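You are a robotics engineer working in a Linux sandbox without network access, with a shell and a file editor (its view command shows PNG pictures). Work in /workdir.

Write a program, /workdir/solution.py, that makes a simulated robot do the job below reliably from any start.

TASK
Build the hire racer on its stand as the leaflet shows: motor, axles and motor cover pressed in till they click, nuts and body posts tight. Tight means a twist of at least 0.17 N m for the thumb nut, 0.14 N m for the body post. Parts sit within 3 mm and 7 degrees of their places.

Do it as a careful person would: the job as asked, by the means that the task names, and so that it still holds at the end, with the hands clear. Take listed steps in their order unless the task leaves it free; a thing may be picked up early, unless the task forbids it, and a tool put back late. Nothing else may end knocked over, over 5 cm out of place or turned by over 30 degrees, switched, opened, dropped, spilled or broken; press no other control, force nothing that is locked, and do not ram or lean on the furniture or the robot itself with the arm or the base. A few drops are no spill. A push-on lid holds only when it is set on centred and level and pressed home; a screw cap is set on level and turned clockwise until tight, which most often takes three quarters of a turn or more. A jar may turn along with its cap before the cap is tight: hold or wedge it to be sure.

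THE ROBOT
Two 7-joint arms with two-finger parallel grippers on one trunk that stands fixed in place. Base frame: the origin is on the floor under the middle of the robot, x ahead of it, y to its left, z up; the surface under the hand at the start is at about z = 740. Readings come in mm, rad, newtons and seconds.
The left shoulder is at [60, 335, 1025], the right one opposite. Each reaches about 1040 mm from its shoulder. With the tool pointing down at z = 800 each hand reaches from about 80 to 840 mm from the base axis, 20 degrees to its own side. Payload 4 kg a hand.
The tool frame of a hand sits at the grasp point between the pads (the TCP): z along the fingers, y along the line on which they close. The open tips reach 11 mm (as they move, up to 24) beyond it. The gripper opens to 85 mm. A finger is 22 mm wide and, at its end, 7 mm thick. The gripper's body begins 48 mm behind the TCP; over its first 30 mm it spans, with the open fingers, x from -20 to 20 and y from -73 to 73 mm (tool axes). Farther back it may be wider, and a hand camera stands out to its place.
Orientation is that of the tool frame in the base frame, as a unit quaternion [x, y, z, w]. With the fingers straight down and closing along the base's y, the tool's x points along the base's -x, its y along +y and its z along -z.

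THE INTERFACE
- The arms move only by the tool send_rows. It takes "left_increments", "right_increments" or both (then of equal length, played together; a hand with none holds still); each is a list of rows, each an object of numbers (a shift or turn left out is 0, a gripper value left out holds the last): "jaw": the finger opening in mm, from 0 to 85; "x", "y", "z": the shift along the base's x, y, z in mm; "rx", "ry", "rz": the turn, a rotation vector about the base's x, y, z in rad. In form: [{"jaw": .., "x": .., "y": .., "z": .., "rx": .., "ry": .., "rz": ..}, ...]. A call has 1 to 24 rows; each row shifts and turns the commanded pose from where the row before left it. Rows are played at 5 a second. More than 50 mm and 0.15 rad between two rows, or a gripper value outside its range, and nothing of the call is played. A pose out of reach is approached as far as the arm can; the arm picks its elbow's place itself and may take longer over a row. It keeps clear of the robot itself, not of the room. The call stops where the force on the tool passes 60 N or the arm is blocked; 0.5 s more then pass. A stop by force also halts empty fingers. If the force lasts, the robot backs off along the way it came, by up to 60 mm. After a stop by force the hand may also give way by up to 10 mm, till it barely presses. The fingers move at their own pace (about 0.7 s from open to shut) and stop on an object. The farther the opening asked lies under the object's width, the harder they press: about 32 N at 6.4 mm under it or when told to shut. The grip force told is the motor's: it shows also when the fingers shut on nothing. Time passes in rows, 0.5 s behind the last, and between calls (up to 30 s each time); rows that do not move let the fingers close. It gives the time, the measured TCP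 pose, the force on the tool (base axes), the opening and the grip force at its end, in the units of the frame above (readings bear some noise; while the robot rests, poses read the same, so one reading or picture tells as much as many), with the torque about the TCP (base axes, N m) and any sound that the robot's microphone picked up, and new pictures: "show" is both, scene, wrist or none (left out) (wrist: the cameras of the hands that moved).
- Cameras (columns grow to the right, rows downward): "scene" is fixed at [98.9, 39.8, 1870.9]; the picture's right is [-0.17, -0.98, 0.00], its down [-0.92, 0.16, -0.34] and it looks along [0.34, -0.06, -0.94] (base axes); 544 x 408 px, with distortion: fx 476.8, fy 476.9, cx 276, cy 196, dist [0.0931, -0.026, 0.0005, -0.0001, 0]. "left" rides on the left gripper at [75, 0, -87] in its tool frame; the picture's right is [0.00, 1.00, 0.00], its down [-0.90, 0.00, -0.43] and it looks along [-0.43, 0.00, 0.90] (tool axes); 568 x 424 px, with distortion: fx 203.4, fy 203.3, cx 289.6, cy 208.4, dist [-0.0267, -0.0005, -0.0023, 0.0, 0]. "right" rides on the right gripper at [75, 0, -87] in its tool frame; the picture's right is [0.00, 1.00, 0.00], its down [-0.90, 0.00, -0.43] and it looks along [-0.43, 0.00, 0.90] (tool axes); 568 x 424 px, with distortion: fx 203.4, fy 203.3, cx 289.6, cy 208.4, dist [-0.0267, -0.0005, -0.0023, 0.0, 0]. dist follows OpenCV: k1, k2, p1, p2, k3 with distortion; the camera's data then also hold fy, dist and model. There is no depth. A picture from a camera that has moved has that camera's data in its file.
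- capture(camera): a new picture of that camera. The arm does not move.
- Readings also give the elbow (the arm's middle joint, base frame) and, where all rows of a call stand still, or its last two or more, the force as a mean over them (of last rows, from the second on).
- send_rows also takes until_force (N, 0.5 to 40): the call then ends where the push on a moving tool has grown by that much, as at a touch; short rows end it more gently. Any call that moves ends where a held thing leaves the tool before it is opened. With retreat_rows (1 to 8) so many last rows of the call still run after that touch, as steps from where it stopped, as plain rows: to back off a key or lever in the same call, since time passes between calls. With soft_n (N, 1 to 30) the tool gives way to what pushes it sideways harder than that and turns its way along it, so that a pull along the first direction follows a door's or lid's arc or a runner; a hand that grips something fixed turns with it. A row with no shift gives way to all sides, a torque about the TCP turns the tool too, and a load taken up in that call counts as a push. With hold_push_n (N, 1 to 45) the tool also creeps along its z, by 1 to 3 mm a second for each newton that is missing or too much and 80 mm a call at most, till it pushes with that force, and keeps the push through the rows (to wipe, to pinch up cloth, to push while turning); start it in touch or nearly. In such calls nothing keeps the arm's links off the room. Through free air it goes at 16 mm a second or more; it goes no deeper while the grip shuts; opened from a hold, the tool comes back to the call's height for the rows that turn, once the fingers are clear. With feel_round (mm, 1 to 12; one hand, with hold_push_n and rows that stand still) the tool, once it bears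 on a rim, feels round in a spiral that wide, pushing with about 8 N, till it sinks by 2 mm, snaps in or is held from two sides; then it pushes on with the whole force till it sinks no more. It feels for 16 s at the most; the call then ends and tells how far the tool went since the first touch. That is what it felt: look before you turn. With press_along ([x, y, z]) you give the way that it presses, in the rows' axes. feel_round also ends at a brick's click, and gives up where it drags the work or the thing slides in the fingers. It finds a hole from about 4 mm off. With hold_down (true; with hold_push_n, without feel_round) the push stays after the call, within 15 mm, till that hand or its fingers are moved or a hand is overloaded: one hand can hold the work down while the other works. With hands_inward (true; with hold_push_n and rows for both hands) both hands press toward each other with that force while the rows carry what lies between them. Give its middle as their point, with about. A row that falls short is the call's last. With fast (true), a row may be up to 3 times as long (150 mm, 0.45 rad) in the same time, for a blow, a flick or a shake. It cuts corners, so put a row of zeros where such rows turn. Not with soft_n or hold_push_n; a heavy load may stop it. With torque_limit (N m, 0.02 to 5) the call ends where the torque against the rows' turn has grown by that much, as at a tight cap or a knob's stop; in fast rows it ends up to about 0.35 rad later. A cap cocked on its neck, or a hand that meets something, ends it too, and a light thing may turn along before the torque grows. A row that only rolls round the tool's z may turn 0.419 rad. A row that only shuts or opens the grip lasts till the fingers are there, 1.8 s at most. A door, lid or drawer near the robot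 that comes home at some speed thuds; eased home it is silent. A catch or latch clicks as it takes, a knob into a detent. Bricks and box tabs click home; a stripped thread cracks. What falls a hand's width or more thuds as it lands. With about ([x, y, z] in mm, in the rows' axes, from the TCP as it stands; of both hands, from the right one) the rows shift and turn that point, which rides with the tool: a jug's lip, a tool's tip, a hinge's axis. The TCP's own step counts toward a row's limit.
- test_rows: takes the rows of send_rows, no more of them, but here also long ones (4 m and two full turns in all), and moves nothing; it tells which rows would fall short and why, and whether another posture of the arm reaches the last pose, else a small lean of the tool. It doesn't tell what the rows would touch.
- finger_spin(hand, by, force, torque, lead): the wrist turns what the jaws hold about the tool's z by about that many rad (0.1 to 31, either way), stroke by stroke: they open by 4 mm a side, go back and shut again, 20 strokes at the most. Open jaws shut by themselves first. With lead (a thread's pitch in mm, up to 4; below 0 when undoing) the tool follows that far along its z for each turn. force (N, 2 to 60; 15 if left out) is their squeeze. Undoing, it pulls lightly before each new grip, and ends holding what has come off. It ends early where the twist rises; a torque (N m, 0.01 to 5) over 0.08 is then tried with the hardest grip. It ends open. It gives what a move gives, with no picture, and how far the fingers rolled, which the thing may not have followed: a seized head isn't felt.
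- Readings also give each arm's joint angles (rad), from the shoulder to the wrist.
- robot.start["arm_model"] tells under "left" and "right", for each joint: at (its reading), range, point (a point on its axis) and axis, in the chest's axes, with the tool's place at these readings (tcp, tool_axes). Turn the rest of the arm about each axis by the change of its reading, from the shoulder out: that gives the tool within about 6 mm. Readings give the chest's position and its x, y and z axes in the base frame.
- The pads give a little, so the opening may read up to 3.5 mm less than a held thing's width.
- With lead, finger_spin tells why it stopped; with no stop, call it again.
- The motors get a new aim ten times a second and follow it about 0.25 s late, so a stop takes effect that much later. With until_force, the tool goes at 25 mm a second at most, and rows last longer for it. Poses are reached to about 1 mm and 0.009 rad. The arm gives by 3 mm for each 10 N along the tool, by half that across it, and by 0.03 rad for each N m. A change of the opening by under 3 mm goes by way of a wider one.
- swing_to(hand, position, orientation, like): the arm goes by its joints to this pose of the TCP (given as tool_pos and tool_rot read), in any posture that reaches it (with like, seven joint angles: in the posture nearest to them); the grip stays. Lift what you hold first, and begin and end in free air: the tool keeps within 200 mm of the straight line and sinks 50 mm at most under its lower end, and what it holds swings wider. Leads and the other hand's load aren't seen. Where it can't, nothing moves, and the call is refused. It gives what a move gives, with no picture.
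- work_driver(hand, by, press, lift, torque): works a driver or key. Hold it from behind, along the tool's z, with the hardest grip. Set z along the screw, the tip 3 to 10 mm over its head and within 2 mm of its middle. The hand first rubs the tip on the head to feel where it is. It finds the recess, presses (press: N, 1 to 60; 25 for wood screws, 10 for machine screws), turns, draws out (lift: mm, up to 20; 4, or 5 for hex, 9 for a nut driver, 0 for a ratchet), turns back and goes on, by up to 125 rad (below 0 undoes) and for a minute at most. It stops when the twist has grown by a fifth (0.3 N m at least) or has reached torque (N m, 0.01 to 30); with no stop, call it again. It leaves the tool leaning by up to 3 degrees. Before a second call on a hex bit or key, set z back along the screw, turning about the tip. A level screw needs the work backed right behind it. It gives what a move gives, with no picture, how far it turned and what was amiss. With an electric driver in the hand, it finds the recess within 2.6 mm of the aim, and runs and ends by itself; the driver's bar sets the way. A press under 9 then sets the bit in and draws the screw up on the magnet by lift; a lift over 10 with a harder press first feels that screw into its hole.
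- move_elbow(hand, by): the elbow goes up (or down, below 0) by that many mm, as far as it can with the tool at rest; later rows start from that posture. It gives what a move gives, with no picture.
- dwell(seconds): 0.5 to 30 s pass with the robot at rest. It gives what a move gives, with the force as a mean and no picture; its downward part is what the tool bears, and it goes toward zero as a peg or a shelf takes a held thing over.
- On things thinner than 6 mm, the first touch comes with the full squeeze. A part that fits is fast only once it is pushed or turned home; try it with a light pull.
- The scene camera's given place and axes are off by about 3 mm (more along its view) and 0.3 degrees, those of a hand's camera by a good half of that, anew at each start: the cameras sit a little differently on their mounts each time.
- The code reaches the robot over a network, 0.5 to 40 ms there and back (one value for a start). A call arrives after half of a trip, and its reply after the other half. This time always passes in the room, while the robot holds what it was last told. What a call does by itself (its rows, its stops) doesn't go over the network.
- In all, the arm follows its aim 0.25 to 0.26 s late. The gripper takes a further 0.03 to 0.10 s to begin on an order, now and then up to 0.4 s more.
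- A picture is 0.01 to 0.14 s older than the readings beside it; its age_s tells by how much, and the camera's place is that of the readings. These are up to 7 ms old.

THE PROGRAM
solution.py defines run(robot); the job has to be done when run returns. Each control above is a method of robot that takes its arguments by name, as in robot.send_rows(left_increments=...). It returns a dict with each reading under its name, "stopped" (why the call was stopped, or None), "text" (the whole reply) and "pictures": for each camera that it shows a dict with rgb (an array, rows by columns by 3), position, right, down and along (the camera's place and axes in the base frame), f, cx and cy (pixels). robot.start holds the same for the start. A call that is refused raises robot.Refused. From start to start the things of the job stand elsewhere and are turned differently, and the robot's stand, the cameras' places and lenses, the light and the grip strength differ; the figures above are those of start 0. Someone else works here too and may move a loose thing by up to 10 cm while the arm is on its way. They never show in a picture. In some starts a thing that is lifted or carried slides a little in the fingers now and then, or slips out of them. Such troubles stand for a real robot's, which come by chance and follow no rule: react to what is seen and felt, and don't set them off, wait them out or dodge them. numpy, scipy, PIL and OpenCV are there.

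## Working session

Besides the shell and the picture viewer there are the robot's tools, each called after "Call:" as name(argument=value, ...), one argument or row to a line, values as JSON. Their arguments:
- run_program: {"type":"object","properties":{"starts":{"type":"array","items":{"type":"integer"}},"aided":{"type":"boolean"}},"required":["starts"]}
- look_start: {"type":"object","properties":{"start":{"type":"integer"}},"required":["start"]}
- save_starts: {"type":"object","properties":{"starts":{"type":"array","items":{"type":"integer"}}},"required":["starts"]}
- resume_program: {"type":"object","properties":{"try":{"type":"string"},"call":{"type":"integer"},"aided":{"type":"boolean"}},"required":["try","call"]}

Start 0 reads:
t: 0.0
left_tool_pos: [487.3, 240.1, 1034.2]
left_tool_rot: [0.0, 1.0, 0.0, 0.0]
left_contact_force: [-0.3, -0.4, -0.2]
left_moment: [0.0, 0.01, 0.01]
left_gripper_width: 85.2
left_gripper_force: 0.1
left_joint angles: [-0.082, 0.353, -0.407, 1.497, 0.141, 1.319, 2.805]
left_elbow: [200.6, 347.8, 1420.6]
right_tool_pos: [500.8, -210.9, 1009.3]
right_tool_rot: [0.0, 1.0, 0.0, 0.0]
right_contact_force: [-0.7, -0.3, 0.5]
right_moment: [0.05, 0.01, 0.03]
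right_gripper_width: 85.1
right_gripper_force: 0.1
right_joint angles: [-0.33, 0.562, -0.979, 1.477, 0.469, 1.353, 2.463]
right_elbow: [265.3, -409.0, 1384.0]
chest position: [-0.1, 0.0, 1024.8]
chest axes: [[1.0, -0.0002, 0.0], [0.0002, 1.0, 0.0], [0.0, 0.0, 1.0]]
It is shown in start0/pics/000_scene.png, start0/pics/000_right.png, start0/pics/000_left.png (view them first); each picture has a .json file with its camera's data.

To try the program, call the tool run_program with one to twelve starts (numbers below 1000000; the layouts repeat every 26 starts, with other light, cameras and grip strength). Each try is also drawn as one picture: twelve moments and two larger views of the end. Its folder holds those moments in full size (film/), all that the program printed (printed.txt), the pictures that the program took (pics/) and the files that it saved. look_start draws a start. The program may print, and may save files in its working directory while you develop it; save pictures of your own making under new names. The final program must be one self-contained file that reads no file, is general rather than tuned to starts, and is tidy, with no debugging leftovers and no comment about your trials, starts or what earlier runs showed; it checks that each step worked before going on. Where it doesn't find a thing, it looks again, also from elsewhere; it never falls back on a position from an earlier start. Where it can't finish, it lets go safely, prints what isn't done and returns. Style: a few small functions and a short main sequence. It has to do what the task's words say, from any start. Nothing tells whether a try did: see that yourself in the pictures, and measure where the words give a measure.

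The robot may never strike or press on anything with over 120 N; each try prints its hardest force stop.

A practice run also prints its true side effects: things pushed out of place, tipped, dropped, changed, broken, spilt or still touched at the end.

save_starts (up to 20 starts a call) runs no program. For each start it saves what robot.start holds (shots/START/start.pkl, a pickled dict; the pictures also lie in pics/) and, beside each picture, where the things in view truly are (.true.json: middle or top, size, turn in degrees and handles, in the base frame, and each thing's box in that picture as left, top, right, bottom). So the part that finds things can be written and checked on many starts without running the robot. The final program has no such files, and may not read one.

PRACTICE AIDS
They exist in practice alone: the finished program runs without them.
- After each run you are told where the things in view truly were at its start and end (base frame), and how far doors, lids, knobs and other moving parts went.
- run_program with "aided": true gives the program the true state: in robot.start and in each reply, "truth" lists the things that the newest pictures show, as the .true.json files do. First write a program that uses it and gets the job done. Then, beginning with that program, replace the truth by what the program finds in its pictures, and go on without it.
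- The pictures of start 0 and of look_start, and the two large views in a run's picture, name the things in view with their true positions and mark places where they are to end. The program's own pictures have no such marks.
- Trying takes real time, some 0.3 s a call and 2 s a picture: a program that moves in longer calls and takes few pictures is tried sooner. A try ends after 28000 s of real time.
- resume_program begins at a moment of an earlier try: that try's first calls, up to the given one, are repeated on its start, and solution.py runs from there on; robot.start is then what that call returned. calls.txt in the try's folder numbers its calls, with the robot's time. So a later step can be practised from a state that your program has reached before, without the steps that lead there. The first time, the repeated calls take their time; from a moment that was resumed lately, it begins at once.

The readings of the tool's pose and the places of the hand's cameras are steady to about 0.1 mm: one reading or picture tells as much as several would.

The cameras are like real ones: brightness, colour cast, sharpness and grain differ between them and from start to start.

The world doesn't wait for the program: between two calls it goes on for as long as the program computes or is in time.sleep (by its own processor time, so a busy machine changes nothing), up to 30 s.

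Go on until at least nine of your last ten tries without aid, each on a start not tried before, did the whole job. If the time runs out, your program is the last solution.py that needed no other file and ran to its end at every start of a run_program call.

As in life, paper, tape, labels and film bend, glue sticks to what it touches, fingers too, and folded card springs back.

```bash
cd /workdir; ls -laR . | head -50; cat start0/pics/*.json; nproc; free -g; python3 -c "import sys, numpy, scipy, cv2, PIL; print(sys.version, numpy.__version__, scipy.__version__, cv2.__version__)"
```

```text
.:
total 16
drwxr-xr-x  4 agent agent 4096 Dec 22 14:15 .
drwxr-xr-x 22 root  root  4096 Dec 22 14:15 ..
drwxr-xr-x  2 agent agent 4096 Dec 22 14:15 pics
drwxr-xr-x  3 agent agent 4096 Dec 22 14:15 start0

./pics:
total 8
drwxr-xr-x 2 agent agent 4096 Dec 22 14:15 .
drwxr-xr-x 4 agent agent 4096 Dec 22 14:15 ..

./start0:
total 12
drwxr-xr-x 3 agent agent 4096 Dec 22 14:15 .
drwxr-xr-x 4 agent agent 4096 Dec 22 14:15 ..
drwxr-xr-x 2 agent agent 4096 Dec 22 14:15 pics

./start0/pics:
total 932
drwxr-xr-x 2 agent agent   4096 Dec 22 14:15 .
drwxr-xr-x 3 agent agent   4096 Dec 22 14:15 ..
-rw-r--r-- 1 agent agent    270 Jan  1  1970 000_left.json
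-rw-r--r-- 1 agent agent 303483 Jan  1  1970 000_left.png
-rw-r--r-- 1 agent agent    272 Jan  1  1970 000_right.json
-rw-r--r-- 1 agent agent 313564 Jan  1  1970 000_right.png
-rw-r--r-- 1 agent agent    272 Jan  1  1970 000_scene.json
-rw-r--r-- 1 agent agent 309181 Jan  1  1970 000_scene.png
{"position": [413.4, 239.0, 1121.2], "right": [-0.0005, 1.0, 0.0003], "down": [0.9026, 0.0002, 0.4305], "along": [0.4305, 0.0004, -0.9026], "f": 203.4, "cx": 289.6, "cy": 208.4, "fy": 203.3, "dist": [-0.0267, -0.0005, -0.0023, 0.0, 0], "model": "radial", "age_s": 0.103}{"position": [425.0, -210.6, 1096.4], "right": [-0.0002, 1.0, 0.0007], "down": [0.9025, -0.0002, 0.4306], "along": [0.4306, 0.0008, -0.9025], "f": 203.4, "cx": 289.6, "cy": 208.4, "fy": 203.3, "dist": [-0.0267, -0.0005, -0.0023, 0.0, 0], "model": "radial", "age_s": 0.092}{"position": [98.9, 39.8, 1870.9], "right": [-0.174, -0.9847, 0.0], "down": [-0.9245, 0.1634, -0.3443], "along": [0.3391, -0.0599, -0.9388], "f": 476.8, "cx": 276.0, "cy": 196.0, "fy": 476.9, "dist": [0.0931, -0.026, 0.0005, -0.0001, 0], "model": "radial", "age_s": 0.101}2
               total        used        free      shared  buff/cache   available
Mem:               3           0           3           0           0           3
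Swap:              0           0           0
3.13.15 (main, Aug  5 2026, 12:25:43) [GCC 15.3.0] 2.3.5 1.16.1 4.12.0
```

View /workdir/start0/pics/000_scene.png

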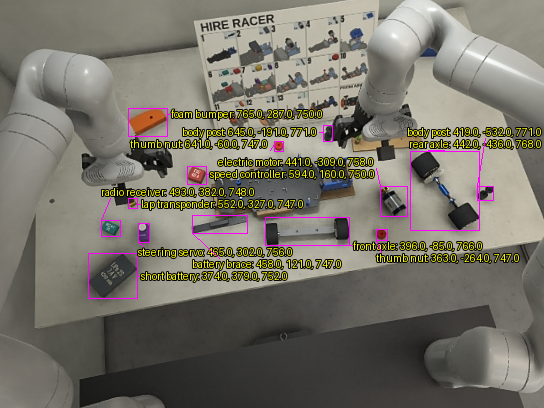

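View /workdir/start0/pics/000_right.png

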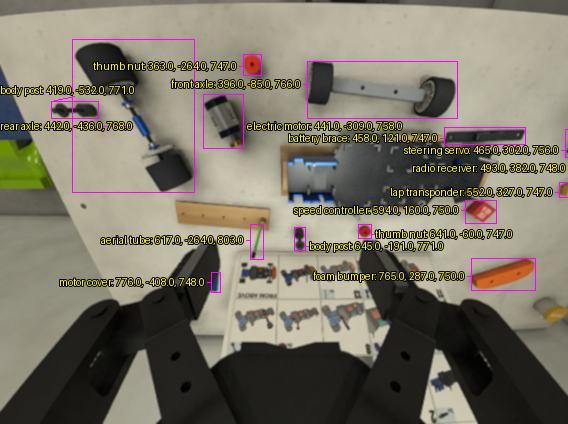

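View /workdir/start0/pics/000_left.png

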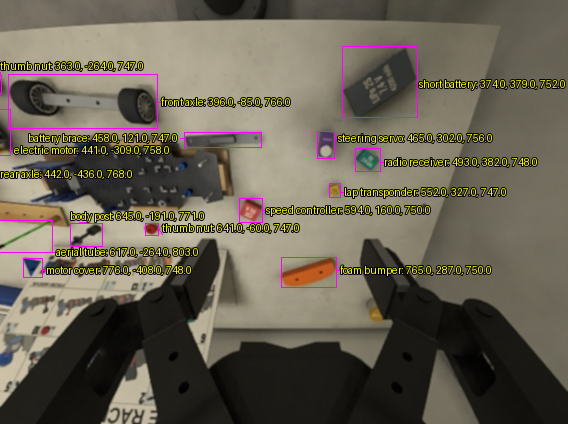

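Call:
save_starts(
  starts=[0,1,2,3,4,5,6,7,8,9,10,11,12,13,14,15,16,17,18,19],
)

```text
shots/0: start.pkl, pics/000_scene.true.json, pics/000_right.true.json, pics/000_left.true.json
shots/1: start.pkl, pics/000_scene.true.json, pics/000_right.true.json, pics/000_left.true.json
shots/2: start.pkl, pics/000_scene.true.json, pics/000_right.true.json, pics/000_left.true.json
shots/3: start.pkl, pics/000_scene.true.json, pics/000_right.true.json, pics/000_left.true.json
shots/4: start.pkl, pics/000_scene.true.json, pics/000_right.true.json, pics/000_left.true.json
shots/5: start.pkl, pics/000_scene.true.json, pics/000_right.true.json, pics/000_left.true.json
shots/6: start.pkl, pics/000_scene.true.json, pics/000_right.true.json, pics/000_left.true.json
shots/7: start.pkl, pics/000_scene.true.json, pics/000_right.true.json, pics/000_left.true.json
shots/8: start.pkl, pics/000_scene.true.json, pics/000_right.true.json, pics/000_left.true.json
shots/9: start.pkl, pics/000_scene.true.json, pics/000_right.true.json, pics/000_left.true.json
shots/10: start.pkl, pics/000_scene.true.json, pics/000_right.true.json, pics/000_left.true.json
shots/11: start.pkl, pics/000_scene.true.json, pics/000_right.true.json, pics/000_left.true.json
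shots/12: start.pkl, pics/000_scene.true.json, pics/000_right.true.json, pics/000_left.true.json
shots/13: start.pkl, pics/000_scene.true.json, pics/000_right.true.json, pics/000_left.true.json
shots/14: start.pkl, pics/000_scene.true.json, pics/000_right.true.json, pics/000_left.true.json
shots/15: start.pkl, pics/000_scene.true.json, pics/000_right.true.json, pics/000_left.true.json
shots/16: start.pkl, pics/000_scene.true.json, pics/000_right.true.json, pics/000_left.true.json
shots/17: start.pkl, pics/000_scene.true.json, pics/000_right.true.json, pics/000_left.true.json
shots/18: start.pkl, pics/000_scene.true.json, pics/000_right.true.json, pics/000_left.true.json
shots/19: start.pkl, pics/000_scene.true.json, pics/000_right.true.json, pics/000_left.true.json
```

Call:
look_start(
  start=1,
)

```text
t: 0.0
left_tool_pos: [474.1, 265.8, 1084.7]
left_tool_rot: [0.0, 1.0, 0.0, 0.001]
left_contact_force: [0.1, -0.4, 0.2]
left_moment: [-0.02, 0.0, 0.0]
left_gripper_width: 85.2
left_gripper_force: 0.1
left_joint angles: [-0.565, 0.463, -1.143, 1.408, 0.421, 1.531, 2.59]
left_elbow: [210.2, 439.1, 1405.1]
right_tool_pos: [518.0, -164.1, 1008.5]
right_tool_rot: [-0.001, 1.0, 0.002, 0.0]
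right_contact_force: [-0.3, -0.2, 0.0]
right_moment: [0.02, 0.0, 0.0]
right_gripper_width: 85.1
right_gripper_force: 0.1
right_joint angles: [-0.08, 0.553, -0.721, 1.374, 0.361, 1.346, 2.498]
right_elbow: [275.5, -355.9, 1386.1]
chest position: [0.1, 0.1, 1024.9]
chest axes: [[1.0, -0.0002, 0.0], [0.0002, 1.0, 0.0], [0.0, 0.0, 1.0]]
pictures: runs/002_start1/pics/000_scene.png, runs/002_start1/pics/000_right.png, runs/002_start1/pics/000_left.png
```

```bash
cd /workdir; ls shots/0 shots/0/pics runs/*/*; cat shots/0/pics/000_scene.true.json; python3 -c "
import pickle
d=pickle.load(open('shots/0/start.pkl','rb'))
for k,v in d.items():
    if k=='pictures':
        for c,p in v.items(): print(c,{a:(b if a!='rgb' else b.shape) for a,b in p.items()})
    else: print(k,v)
"
```

```text
runs/002_start1/pics:
000_left.json
000_left.png
000_right.json
000_right.png
000_scene.json
000_scene.png

shots/0:
pics
start.pkl

shots/0/pics:
000_left.json
000_left.png
000_left.true.json
000_right.json
000_right.png
000_right.true.json
000_scene.json
000_scene.png
000_scene.true.json
{"time_s": 0.0, "things": [{"name": "short battery", "centre": [374.0, 379.0, 752.0], "size": [47.0, 96.0, 25.0], "yaw": -146.0, "tilt": 0, "foot_top_z": [740.0, 765.0], "box": [88, 253, 137, 298]}, {"name": "steering servo", "centre": [465.0, 302.0, 756.0], "size": [20.0, 40.0, 32.0], "yaw": -95.0, "tilt": 0, "foot_top_z": [740.0, 772.0], "box": [138, 223, 149, 242]}, {"name": "speed controller", "centre": [594.0, 160.0, 750.0], "size": [36.0, 32.0, 20.0], "yaw": -120.0, "tilt": 0, "foot_top_z": [740.0, 760.0], "box": [187, 166, 206, 184]}, {"name": "radio receiver", "centre": [493.0, 382.0, 748.0], "size": [34.0, 24.0, 16.0], "yaw": 56.0, "tilt": 0, "foot_top_z": [740.0, 756.0], "box": [101, 220, 120, 236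]}, {"name": "lap transponder", "centre": [552.0, 327.0, 747.0], "size": [21.0, 16.0, 15.0], "yaw": -158.0, "tilt": 0, "foot_top_z": [740.0, 755.0], "box": [128, 198, 137, 208]}, {"name": "battery brace", "centre": [458.0, 121.0, 747.0], "size": [136.0, 18.0, 14.0], "yaw": 93.0, "tilt": 0, "foot_top_z": [740.0, 754.0], "box": [192, 215, 247, 233]}, {"name": "foam bumper", "centre": [765.0, 287.0, 750.0], "size": [128.0, 42.0, 20.0], "yaw": 112.0, "tilt": 0, "foot_top_z": [740.0, 760.0], "box": [128, 108, 167, 136]}, {"name": "aerial tube", "centre": [617.0, -264.0, 803.0], "size": [7.0, 7.0, 110.0], "yaw": -95.0, "tilt": 2, "foot_top_z": [748.0, 858.0]}, {"name": "electric motor", "centre": [441.0, -309.0, 758.0], "size": [36.0, 71.0, 36.0], "yaw": -68.0, "tilt": 11, "foot_top_z": [736.0, 779.0], "box": [380, 186, 407, 216]}, {"name": "rear axle", "centre": [442.0, -436.0, 768.0], "size": [56.0, 200.0, 56.0], "yaw": -70.0, "tilt": 7, "foot_top_z": [736.0, 799.0], "box": [410, 151, 479, 230]}, {"name": "front axle", "centre": [396.0, -85.0, 766.0], "size": [52.0, 196.0, 52.0], "yaw": -5.0, "tilt": 8, "foot_top_z": [737.0, 795.0], "box": [265, 217, 349, 245]}, {"name": "motor cover", "centre": [776.0, -408.0, 748.0], "size": [62.0, 71.0, 16.0], "yaw": -103.0, "tilt": 0, "foot_top_z": [740.0, 756.0]}, {"name": "thumb nut", "centre": [641.0, -60.0, 747.0], "size": [24.0, 24.0, 14.0], "yaw": 57.0, "tilt": 0, "foot_top_z": [740.0, 754.0], "box": [274, 141, 283, 151]}, {"name": "thumb nut", "centre": [363.0, -264.0, 747.0], "size": [24.0, 24.0, 14.0], "yaw": -59.0, "tilt": 0, "foot_top_z": [740.0, 754.0], "box": [376, 229, 387, 240]}, {"name": "body post", "centre": [419.0, -532.0, 771.0], "size": [20.0, 20.0, 62.0], "yaw": -1.0, "tilt": 0, "foot_top_z": [740.0, 802.0], "box":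 [477, 186, 493, 200]}, {"name": "body post", "centre": [645.0, -191.0, 771.0], "size": [20.0, 20.0, 62.0], "yaw": 74.0, "tilt": 0, "foot_top_z": [740.0, 802.0], "box": [323, 125, 332, 141]}]}stopped None
text t: 0.0
left_tool_pos: [487.3, 240.1, 1034.2]
left_tool_rot: [0.0, 1.0, 0.0, 0.0]
left_contact_force: [-0.3, -0.4, -0.2]
left_moment: [0.0, 0.01, 0.01]
left_gripper_width: 85.2
left_gripper_force: 0.1
left_joint angles: [-0.082, 0.353, -0.407, 1.497, 0.141, 1.319, 2.805]
left_elbow: [200.6, 347.8, 1420.6]
right_tool_pos: [500.8, -210.9, 1009.3]
right_tool_rot: [0.0, 1.0, 0.0, 0.0]
right_contact_force: [-0.7, -0.3, 0.5]
right_moment: [0.05, 0.01, 0.03]
right_gripper_width: 85.1
right_gripper_force: 0.1
right_joint angles: [-0.33, 0.562, -0.979, 1.477, 0.469, 1.353, 2.463]
right_elbow: [265.3, -409.0, 1384.0]
chest position: [-0.1, 0.0, 1024.8]
chest axes: [[1.0, -0.0002, 0.0], [0.0002, 1.0, 0.0], [0.0, 0.0, 1.0]]
t 0.0
left_tool_pos [487.3, 240.1, 1034.2]
left_tool_rot [0.0, 1.0, 0.0, 0.0]
left_contact_force [-0.3, -0.4, -0.2]
left_moment [0.0, 0.01, 0.01]
left_gripper_width 85.2
left_gripper_force 0.1
left_joint angles [-0.082, 0.353, -0.407, 1.497, 0.141, 1.319, 2.805]
left_elbow [200.6, 347.8, 1420.6]
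right_tool_pos [500.8, -210.9, 1009.3]
right_tool_rot [0.0, 1.0, 0.0, 0.0]
right_contact_force [-0.7, -0.3, 0.5]
right_moment [0.05, 0.01, 0.03]
right_gripper_width 85.1
right_gripper_force 0.1
right_joint angles [-0.33, 0.562, -0.979, 1.477, 0.469, 1.353, 2.463]
right_elbow [265.3, -409.0, 1384.0]
chest position [-0.1, 0.0, 1024.8]
chest axes [[1.0, -0.0002, 0.0], [0.0002, 1.0, 0.0], [0.0, 0.0, 1.0]]
scene {'position': array([  98.9,   39.8, 1870.9]), 'right': array([-0.174 , -0.9847,  0.    ]), 'down': array([-0.9245,  0.1634, -0.3443]), 'along': array([ 0.3391, -0.0599, -0.9388]), 'f': 476.8, 'cx': 276.0, 'cy': 196.0, 'fy': 476.9, 'dist': array([ 0.0931, -0.026 ,  0.0005, -0.0001,  0.    ]), 'model': 'radial', 'age_s': 0.101, 'rgb': (408, 544, 3)}
right {'position': array([ 425. , -210.6, 1096.4]), 'right': array([-2.e-04,  1.e+00,  7.e-04]), 'down': array([ 9.025e-01, -2.000e-04,  4.306e-01]), 'along': array([ 4.306e-01,  8.000e-04, -9.025e-01]), 'f': 203.4, 'cx': 289.6, 'cy': 208.4, 'fy': 203.3, 'dist': array([-0.0267, -0.0005, -0.0023,  0.    ,  0.    ]), 'model': 'radial', 'age_s': 0.092, 'rgb': (424, 568, 3)}
left {'position': array([ 413.4,  239. , 1121.2]), 'right': array([-5.e-04,  1.e+00,  3.e-04]), 'down': array([9.026e-01, 2.000e-04, 4.305e-01]), 'along': array([ 4.305e-01,  4.000e-04, -9.026e-01]), 'f': 203.4, 'cx': 289.6, 'cy': 208.4, 'fy': 203.3, 'dist': array([-0.0267, -0.0005, -0.0023,  0.    ,  0.    ]), 'model': 'radial', 'age_s': 0.103, 'rgb': (424, 568, 3)}
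arm_model {'left': {'at': [-0.08133, 0.35256, -0.40579, 1.49767, 0.14102, 1.32017, 2.80457], 'range': [[-3.05433, 3.05433], [-2.19911, 2.19911], [-3.05433, 3.05433], [0.03491, 2.53073], [-3.05433, 3.05433], [-2.04204, 2.04204], [-3.05433, 3.05433]], 'point': [[60.0, 330.0, -128.4], [59.6, 335.4, 0.0], [131.4, 347.6, 197.4], [202.0, 347.5, 395.8], [390.7, 274.6, 345.0], [487.4, 240.5, 318.7], [487.4, 240.3, 151.3]], 'axis': [[0.0, 0.0, -1.0], [-0.0812, 0.9967, 0.0], [0.3441, 0.028, 0.9385], [0.2946, 0.9458, -0.1363], [0.9143, -0.3205, -0.2478], [0.3308, 0.9437, -0.0002], [0.0002, -0.0003, -1.0]], 'slides': [False, False, False, False, False, False, False], 'tcp': [487.5, 240.3, 9.2], 'tool_axes': [[-1.0, 0.0, -0.0002], [0.0, 1.0, -0.0003], [0.0002, -0.0003, -1.0]]}, 'right': {'at': [-0.32917, 0.56165, -0.97826, 1.47585, 0.46949, 1.35333, 2.46249], 'range': [[-3.05433, 3.05433], [-2.19911, 2.19911], [-3.05433, 3.05433], [0.03491, 2.53073], [-3.05433, 3.05433], [-2.04204, 2.04204], [-3.05433, 3.05433]], 'point': [[60.0, -330.0, -128.4], [58.3, -335.1, 0.0], [162.2, -377.3, 178.1], [265.2, -408.7, 358.9], [420.5, -276.1, 316.7], [500.9, -211.1, 293.9], [500.8, -210.9, 126.4]], 'axis': [[0.0, 0.0, 1.0], [0.3232, 0.9463, 0.0], [-0.5041, 0.1722, -0.8463], [-0.4839, 0.7554, 0.4419], [-0.7599, -0.6131, 0.2159], [-0.6279, 0.7783, 0.0001], [0.0001, 0.0, 1.0]], 'slides': [False, False, False, False, False, False, False], 'tcp': [500.8, -210.9, -15.6], 'tool_axes': [[-1.0, 0.0003, 0.0001], [0.0003, 1.0, 0.0], [-0.0001, 0.0, -1.0]]}}
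```

View /workdir/runs/002_start1/pics/000_scene.png

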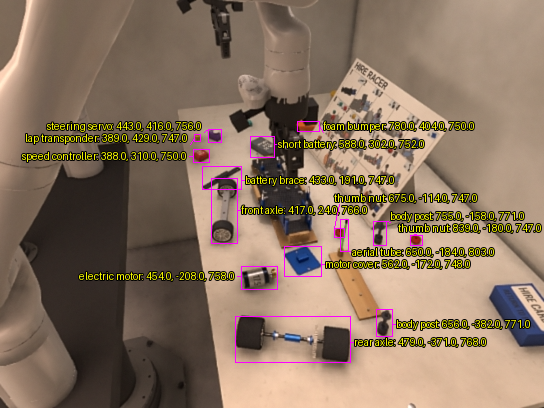

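```bash
cd /workdir; mkdir -p v; cat > mont.py <<'E'
import sys, pickle, numpy as np, cv2
def montage(ims, cols):
    h=max(i.shape[0] for i in ims); w=max(i.shape[1] for i in ims)
    rows=(len(ims)+cols-1)//cols
    M=np.zeros((rows*h,cols*w,3),np.uint8)
    for k,i in enumerate(ims):
        r,c=divmod(k,cols); M[r*h:r*h+i.shape[0],c*w:c*w+i.shape[1]]=i
    return M
def save(fn,rgb): cv2.imwrite(fn,np.ascontiguousarray(rgb[...,::-1]))
def load(s): return pickle.load(open(f'/workdir/shots/{s}/start.pkl','rb'))
E
python3 -c "
from mont import *
ims=[]
for s in range(20):
    d=load(s); im=d['scene']['rgb'].copy(); cv2.putText(im,str(s),(5,25),0,1,(255,255,0),2); ims.append(im)
    print(s,d['scene']['position'],d['scene']['along'],d['scene']['f'],im.shape,d['left']['f'],d['left']['rgb'].shape,d['right']['f'],d['right']['rgb'].shape,d['left_tool_pos'],d['right_tool_pos'],d['chest position'])
save('v/m1.png',montage(ims[:9],3)); save('v/m2.png',montage(ims[9:18],3))
"
```

```text
Traceback (most recent call last):
  File "<string>", line 5, in <module>
    d=load(s); im=d['scene']['rgb'].copy(); cv2.putText(im,str(s),(5,25),0,1,(255,255,0),2); ims.append(im)
                  ~^^^^^^^^^
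KeyError: 'scene'
```

View /workdir/v/m1.png

```text
The path /workdir/v/m1.png does not exist. Please provide a valid path.
```

Call:
save_starts(
  starts=[20,21,22,23,24,25,26,27,28,52],
)

```text
shots/20: start.pkl, pics/000_scene.true.json, pics/000_right.true.json, pics/000_left.true.json
shots/21: start.pkl, pics/000_scene.true.json, pics/000_right.true.json, pics/000_left.true.json
shots/22: start.pkl, pics/000_scene.true.json, pics/000_right.true.json, pics/000_left.true.json
shots/23: start.pkl, pics/000_scene.true.json, pics/000_right.true.json, pics/000_left.true.json
shots/24: start.pkl, pics/000_scene.true.json, pics/000_right.true.json, pics/000_left.true.json
shots/25: start.pkl, pics/000_scene.true.json, pics/000_right.true.json, pics/000_left.true.json
shots/26: start.pkl, pics/000_scene.true.json, pics/000_right.true.json, pics/000_left.true.json
shots/27: start.pkl, pics/000_scene.true.json, pics/000_right.true.json, pics/000_left.true.json
shots/28: start.pkl, pics/000_scene.true.json, pics/000_right.true.json, pics/000_left.true.json
shots/52: start.pkl, pics/000_scene.true.json, pics/000_right.true.json, pics/000_left.true.json
```

```bash
cd /workdir; python3 -c "
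from mont import *
ims=[]
for s in list(range(29))+[52]:
    d=load(s); P=d['pictures']; im=P['scene']['rgb'].copy(); cv2.putText(im,str(s),(5,25),0,1,(255,255,0),2); ims.append(im)
    print(s,P['scene']['position'],P['scene']['along'],P['scene']['f'],im.shape,P['left']['f'],P['left']['rgb'].shape,P['right']['f'],d['left_tool_pos'],d['right_tool_pos'],d['chest position'], np.round(P['left']['position']-d['left_tool_pos']),P['left']['along'])
save('v/m1.png',montage(ims[:9],3)); save('v/m2.png',montage(ims[9:18],3)); save('v/m3.png',montage(ims[18:27],3))
"
```

```text
0 [  98.9   39.8 1870.9] [ 0.3391 -0.0599 -0.9388] 476.8 (408, 544, 3) 203.4 (424, 568, 3) 203.4 [487.3, 240.1, 1034.2] [500.8, -210.9, 1009.3] [-0.1, 0.0, 1024.8] [-74.  -1.  87.] [ 4.305e-01  4.000e-04 -9.026e-01]
1 [ 337.3 -782.2 1444. ] [ 0.1952  0.7586 -0.6216] 411.7 (408, 544, 3) 203.4 (424, 568, 3) 203.4 [474.1, 265.8, 1084.7] [518.0, -164.1, 1008.5] [0.1, 0.1, 1024.9] [-73.   0.  87.] [ 4.297e-01 -8.000e-04 -9.030e-01]
2 [ 323.5 -941.9 1134.6] [ 0.1474  0.9311 -0.3336] 455.7 (408, 544, 3) 203.4 (424, 568, 3) 203.4 [408.4, 211.0, 1086.0] [497.4, -219.5, 1039.7] [-0.0, 0.1, 1024.9] [-75.  -1.  87.] [ 0.4299  0.0018 -0.9028]
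3 [ 166.9 -729.4 1444.3] [ 0.4602  0.6457 -0.6094] 445.6 (408, 544, 3) 203.4 (424, 568, 3) 203.4 [434.8, 149.6, 1113.8] [428.4, -167.4, 1062.6] [-0.0, 0.1, 1024.9] [-75.  -1.  87.] [ 4.315e-01  2.000e-04 -9.022e-01]
4 [ 100.3  149.6 2176.7] [ 0.2647 -0.0889 -0.9602] 558.3 (408, 544, 3) 203.4 (424, 568, 3) 203.4 [459.0, 291.2, 1061.5] [507.9, -193.7, 1046.9] [-0.1, 0.1, 1024.8] [-75.  -1.  87.] [ 0.4305 -0.0014 -0.9026]
5 [ 329.7  199.7 1907.2] [ 0.1986 -0.2793 -0.9394] 361.9 (408, 544, 3) 203.4 (424, 568, 3) 203.4 [534.6, 98.2, 1007.9] [431.3, -331.0, 1088.5] [0.1, -0.0, 1024.8] [-74.   1.  87.] [ 0.4315  0.001  -0.9021]
6 [ 261.3 -788.6 1496.3] [ 0.3201  0.674  -0.6657] 445.0 (408, 544, 3) 203.4 (424, 568, 3) 203.4 [495.0, 224.2, 1064.0] [476.2, -261.9, 1017.3] [0.1, 0.1, 1024.8] [-75.   1.  87.] [ 0.4312 -0.0011 -0.9022]
7 [ 205.3 -784.9 1446. ] [ 0.4055  0.6503 -0.6424] 431.6 (408, 544, 3) 203.4 (424, 568, 3) 203.4 [516.7, 168.2, 1040.4] [482.3, -250.3, 1013.1] [-0.0, -0.1, 1024.8] [-75.  -1.  87.] [ 4.294e-01 -6.000e-04 -9.031e-01]
8 [ 219.1 -958.3 1797.8] [ 0.254   0.6492 -0.717 ] 558.3 (408, 544, 3) 203.4 (424, 568, 3) 203.4 [431.2, 159.5, 1081.1] [429.5, -164.5, 1093.5] [-0.1, 0.0, 1024.9] [-76.   1.  87.] [ 0.4299  0.001  -0.9029]
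9 [  -3.8 -783.1 2035.8] [ 0.352   0.4543 -0.8184] 558.3 (408, 544, 3) 203.4 (424, 568, 3) 203.4 [503.1, 205.1, 1049.7] [479.1, -256.7, 1078.4] [0.0, 0.0, 1025.0] [-74.  -1.  87.] [ 0.4316  0.     -0.902 ]
10 [ 115.  -724.5 1713.3] [ 0.2169  0.5046 -0.8357] 527.8 (408, 544, 3) 203.4 (424, 568, 3) 203.4 [543.3, -9.6, 1075.8] [454.0, -432.7, 1112.6] [0.2, -0.1, 1024.8] [-75.   1.  87.] [ 4.299e-01 -3.000e-04 -9.029e-01]
11 [ 181.9 -836.8 1462.1] [ 0.3719  0.6481 -0.6646] 526.3 (408, 544, 3) 203.4 (424, 568, 3) 203.4 [428.8, 166.1, 1075.8] [478.4, -258.2, 1054.6] [-0.1, -0.0, 1024.7] [-74.   1.  87.] [ 0.4291 -0.0017 -0.9033]
12 [ 378.5 -849.6 1480.8] [ 0.2854  0.6971 -0.6577] 368.2 (408, 544, 3) 203.4 (424, 568, 3) 203.4 [414.9, 197.7, 1104.3] [432.9, -154.6, 1100.3] [0.0, 0.0, 1024.8] [-74.   0.  87.] [ 0.4297  0.0011 -0.903 ]
13 [ 160.4 -784.4 1478.5] [ 0.2947  0.6597 -0.6913] 478.5 (408, 544, 3) 203.4 (424, 568, 3) 203.4 [438.9, 137.6, 1075.3] [417.6, -192.9, 1101.2] [0.1, 0.1, 1025.1] [-75.   1.  87.] [ 0.4302 -0.0013 -0.9027]
14 [ 231.9 -793.8 1513.7] [ 0.3874  0.5912 -0.7073] 451.7 (408, 544, 3) 203.4 (424, 568, 3) 203.4 [373.1, 47.0, 1059.9] [470.7, -271.9, 1030.0] [-0.2, -0.1, 1024.9] [-75.  -1.  87.] [ 4.291e-01 -1.000e-04 -9.033e-01]
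15 [   3.6  392.5 1735.8] [ 0.4091 -0.3796 -0.8298] 487.3 (408, 544, 3) 203.4 (424, 568, 3) 203.4 [477.7, 259.9, 1083.0] [524.7, -141.7, 1024.7] [0.1, 0.1, 1024.7] [-76.  -1.  87.] [ 0.4308 -0.0012 -0.9024]
16 [ 127.3  -97.1 1909.5] [ 0.1717 -0.018  -0.985 ] 480.0 (408, 544, 3) 203.4 (424, 568, 3) 203.4 [445.3, 114.9, 1096.3] [451.1, -303.2, 1082.7] [0.0, -0.1, 1024.9] [-77.   0.  87.] [ 0.4308  0.     -0.9024]
17 [  146.9 -1029.   1597.9] [ 0.2434  0.7756 -0.5825] 558.3 (408, 544, 3) 203.4 (424, 568, 3) 203.4 [450.8, 304.0, 1076.2] [444.8, -116.0, 1078.6] [0.1, 0.1, 1024.9] [-75.  -2.  87.] [ 0.4316  0.     -0.9021]
18 [  -2.7 -440.2 1659.9] [ 0.4447  0.4098 -0.7964] 558.3 (408, 544, 3) 203.4 (424, 568, 3) 203.4 [422.4, 182.2, 1075.1] [461.9, -286.4, 1048.6] [-0.0, -0.0, 1024.9] [-76.  -1.  87.] [ 0.4304  0.0016 -0.9026]
19 [  46.6 -794.1 1503.7] [ 0.463   0.6068 -0.6461] 558.3 (408, 544, 3) 203.4 (424, 568, 3) 203.4 [459.5, 290.7, 1066.3] [426.9, -171.2, 1109.3] [0.1, 0.3, 1024.7] [-74.  -1.  87.] [ 4.315e-01 -1.000e-04 -9.021e-01]
20 [ 159.8 -886.9 1939.4] [ 0.1673  0.5944 -0.7866] 543.7 (408, 544, 3) 203.4 (424, 568, 3) 203.4 [482.2, 250.5, 1067.8] [453.8, -75.6, 1070.2] [-0.0, 0.2, 1024.9] [-74.   1.  87.] [ 0.4318 -0.002  -0.902 ]
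21 [ 285.3 -205.3 1895.6] [ 0.1054  0.1135 -0.9879] 419.0 (408, 544, 3) 203.4 (424, 568, 3) 203.4 [496.2, 221.9, 1050.5] [493.9, -227.1, 1056.3] [-0.0, 0.0, 1024.9] [-75.   1.  87.] [ 0.4302 -0.0011 -0.9027]
22 [ -10.  -112.2 1923. ] [ 0.3712  0.077  -0.9253] 468.4 (408, 544, 3) 203.4 (424, 568, 3) 203.4 [432.0, 157.6, 1086.9] [479.5, -255.8, 1031.2] [0.1, -0.2, 1024.7] [-76.   0.  87.] [ 0.4299 -0.0022 -0.9029]
23 [ 125.3   59.6 1884.6] [ 0.3444 -0.0488 -0.9375] 488.5 (408, 544, 3) 203.4 (424, 568, 3) 203.4 [500.0, 212.8, 1023.4] [513.3, -178.3, 1042.4] [0.2, -0.0, 1024.6] [-76.  -1.  87.] [ 4.315e-01 -4.000e-04 -9.022e-01]
24 [ 403.8 -729.2 1483.1] [ 0.1164  0.7142 -0.6901] 399.6 (408, 544, 3) 203.4 (424, 568, 3) 203.4 [502.5, 206.6, 1015.6] [425.4, -174.0, 1088.3] [0.0, 0.2, 1024.8] [-75.  -1.  87.] [ 4.301e-01  3.000e-04 -9.029e-01]
25 [ 149.5 -750.  1515. ] [ 0.3045  0.6583 -0.6884] 411.7 (408, 544, 3) 203.4 (424, 568, 3) 203.4 [464.8, 282.0, 1079.8] [434.4, -151.3, 1049.1] [0.3, -0.0, 1024.7] [-76.  -0.  87.] [ 0.4319 -0.0017 -0.9019]
26 [ 213.7 -757.  1615.8] [ 0.3249  0.573  -0.7524] 392.6 (408, 544, 3) 203.4 (424, 568, 3) 203.4 [504.1, 202.8, 1041.3] [446.5, -110.2, 1077.3] [-0.2, 0.1, 1025.0] [-76.  -0.  88.] [ 0.431   0.0014 -0.9024]
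27 [  187.1 -1051.9  1622.3] [ 0.2684  0.7521 -0.6019] 558.3 (408, 544, 3) 203.4 (424, 568, 3) 203.4 [497.2, 219.5, 1010.5] [427.4, -169.7, 1078.6] [0.0, 0.0, 1024.9] [-75.  -0.  87.] [ 0.4308  0.001  -0.9024]
28 [ 117.7  152.7 1923.2] [ 0.3007 -0.1504 -0.9418] 417.1 (408, 544, 3) 203.4 (424, 568, 3) 203.4 [465.5, 281.4, 1069.2] [426.6, -171.5, 1096.9] [-0.0, -0.0, 1025.0] [-76.   1.  87.] [ 4.331e-01 -2.000e-04 -9.013e-01]
52 [ -318.9 -1371.2  1798.1] [ 0.4609  0.7039 -0.5405] 558.3 (408, 544, 3) 203.4 (424, 568, 3) 203.4 [426.4, 171.4, 1060.5] [507.0, -195.6, 1041.4] [0.1, 0.1, 1024.8] [-74.  -1.  87.] [ 0.4315  0.     -0.9021]
```

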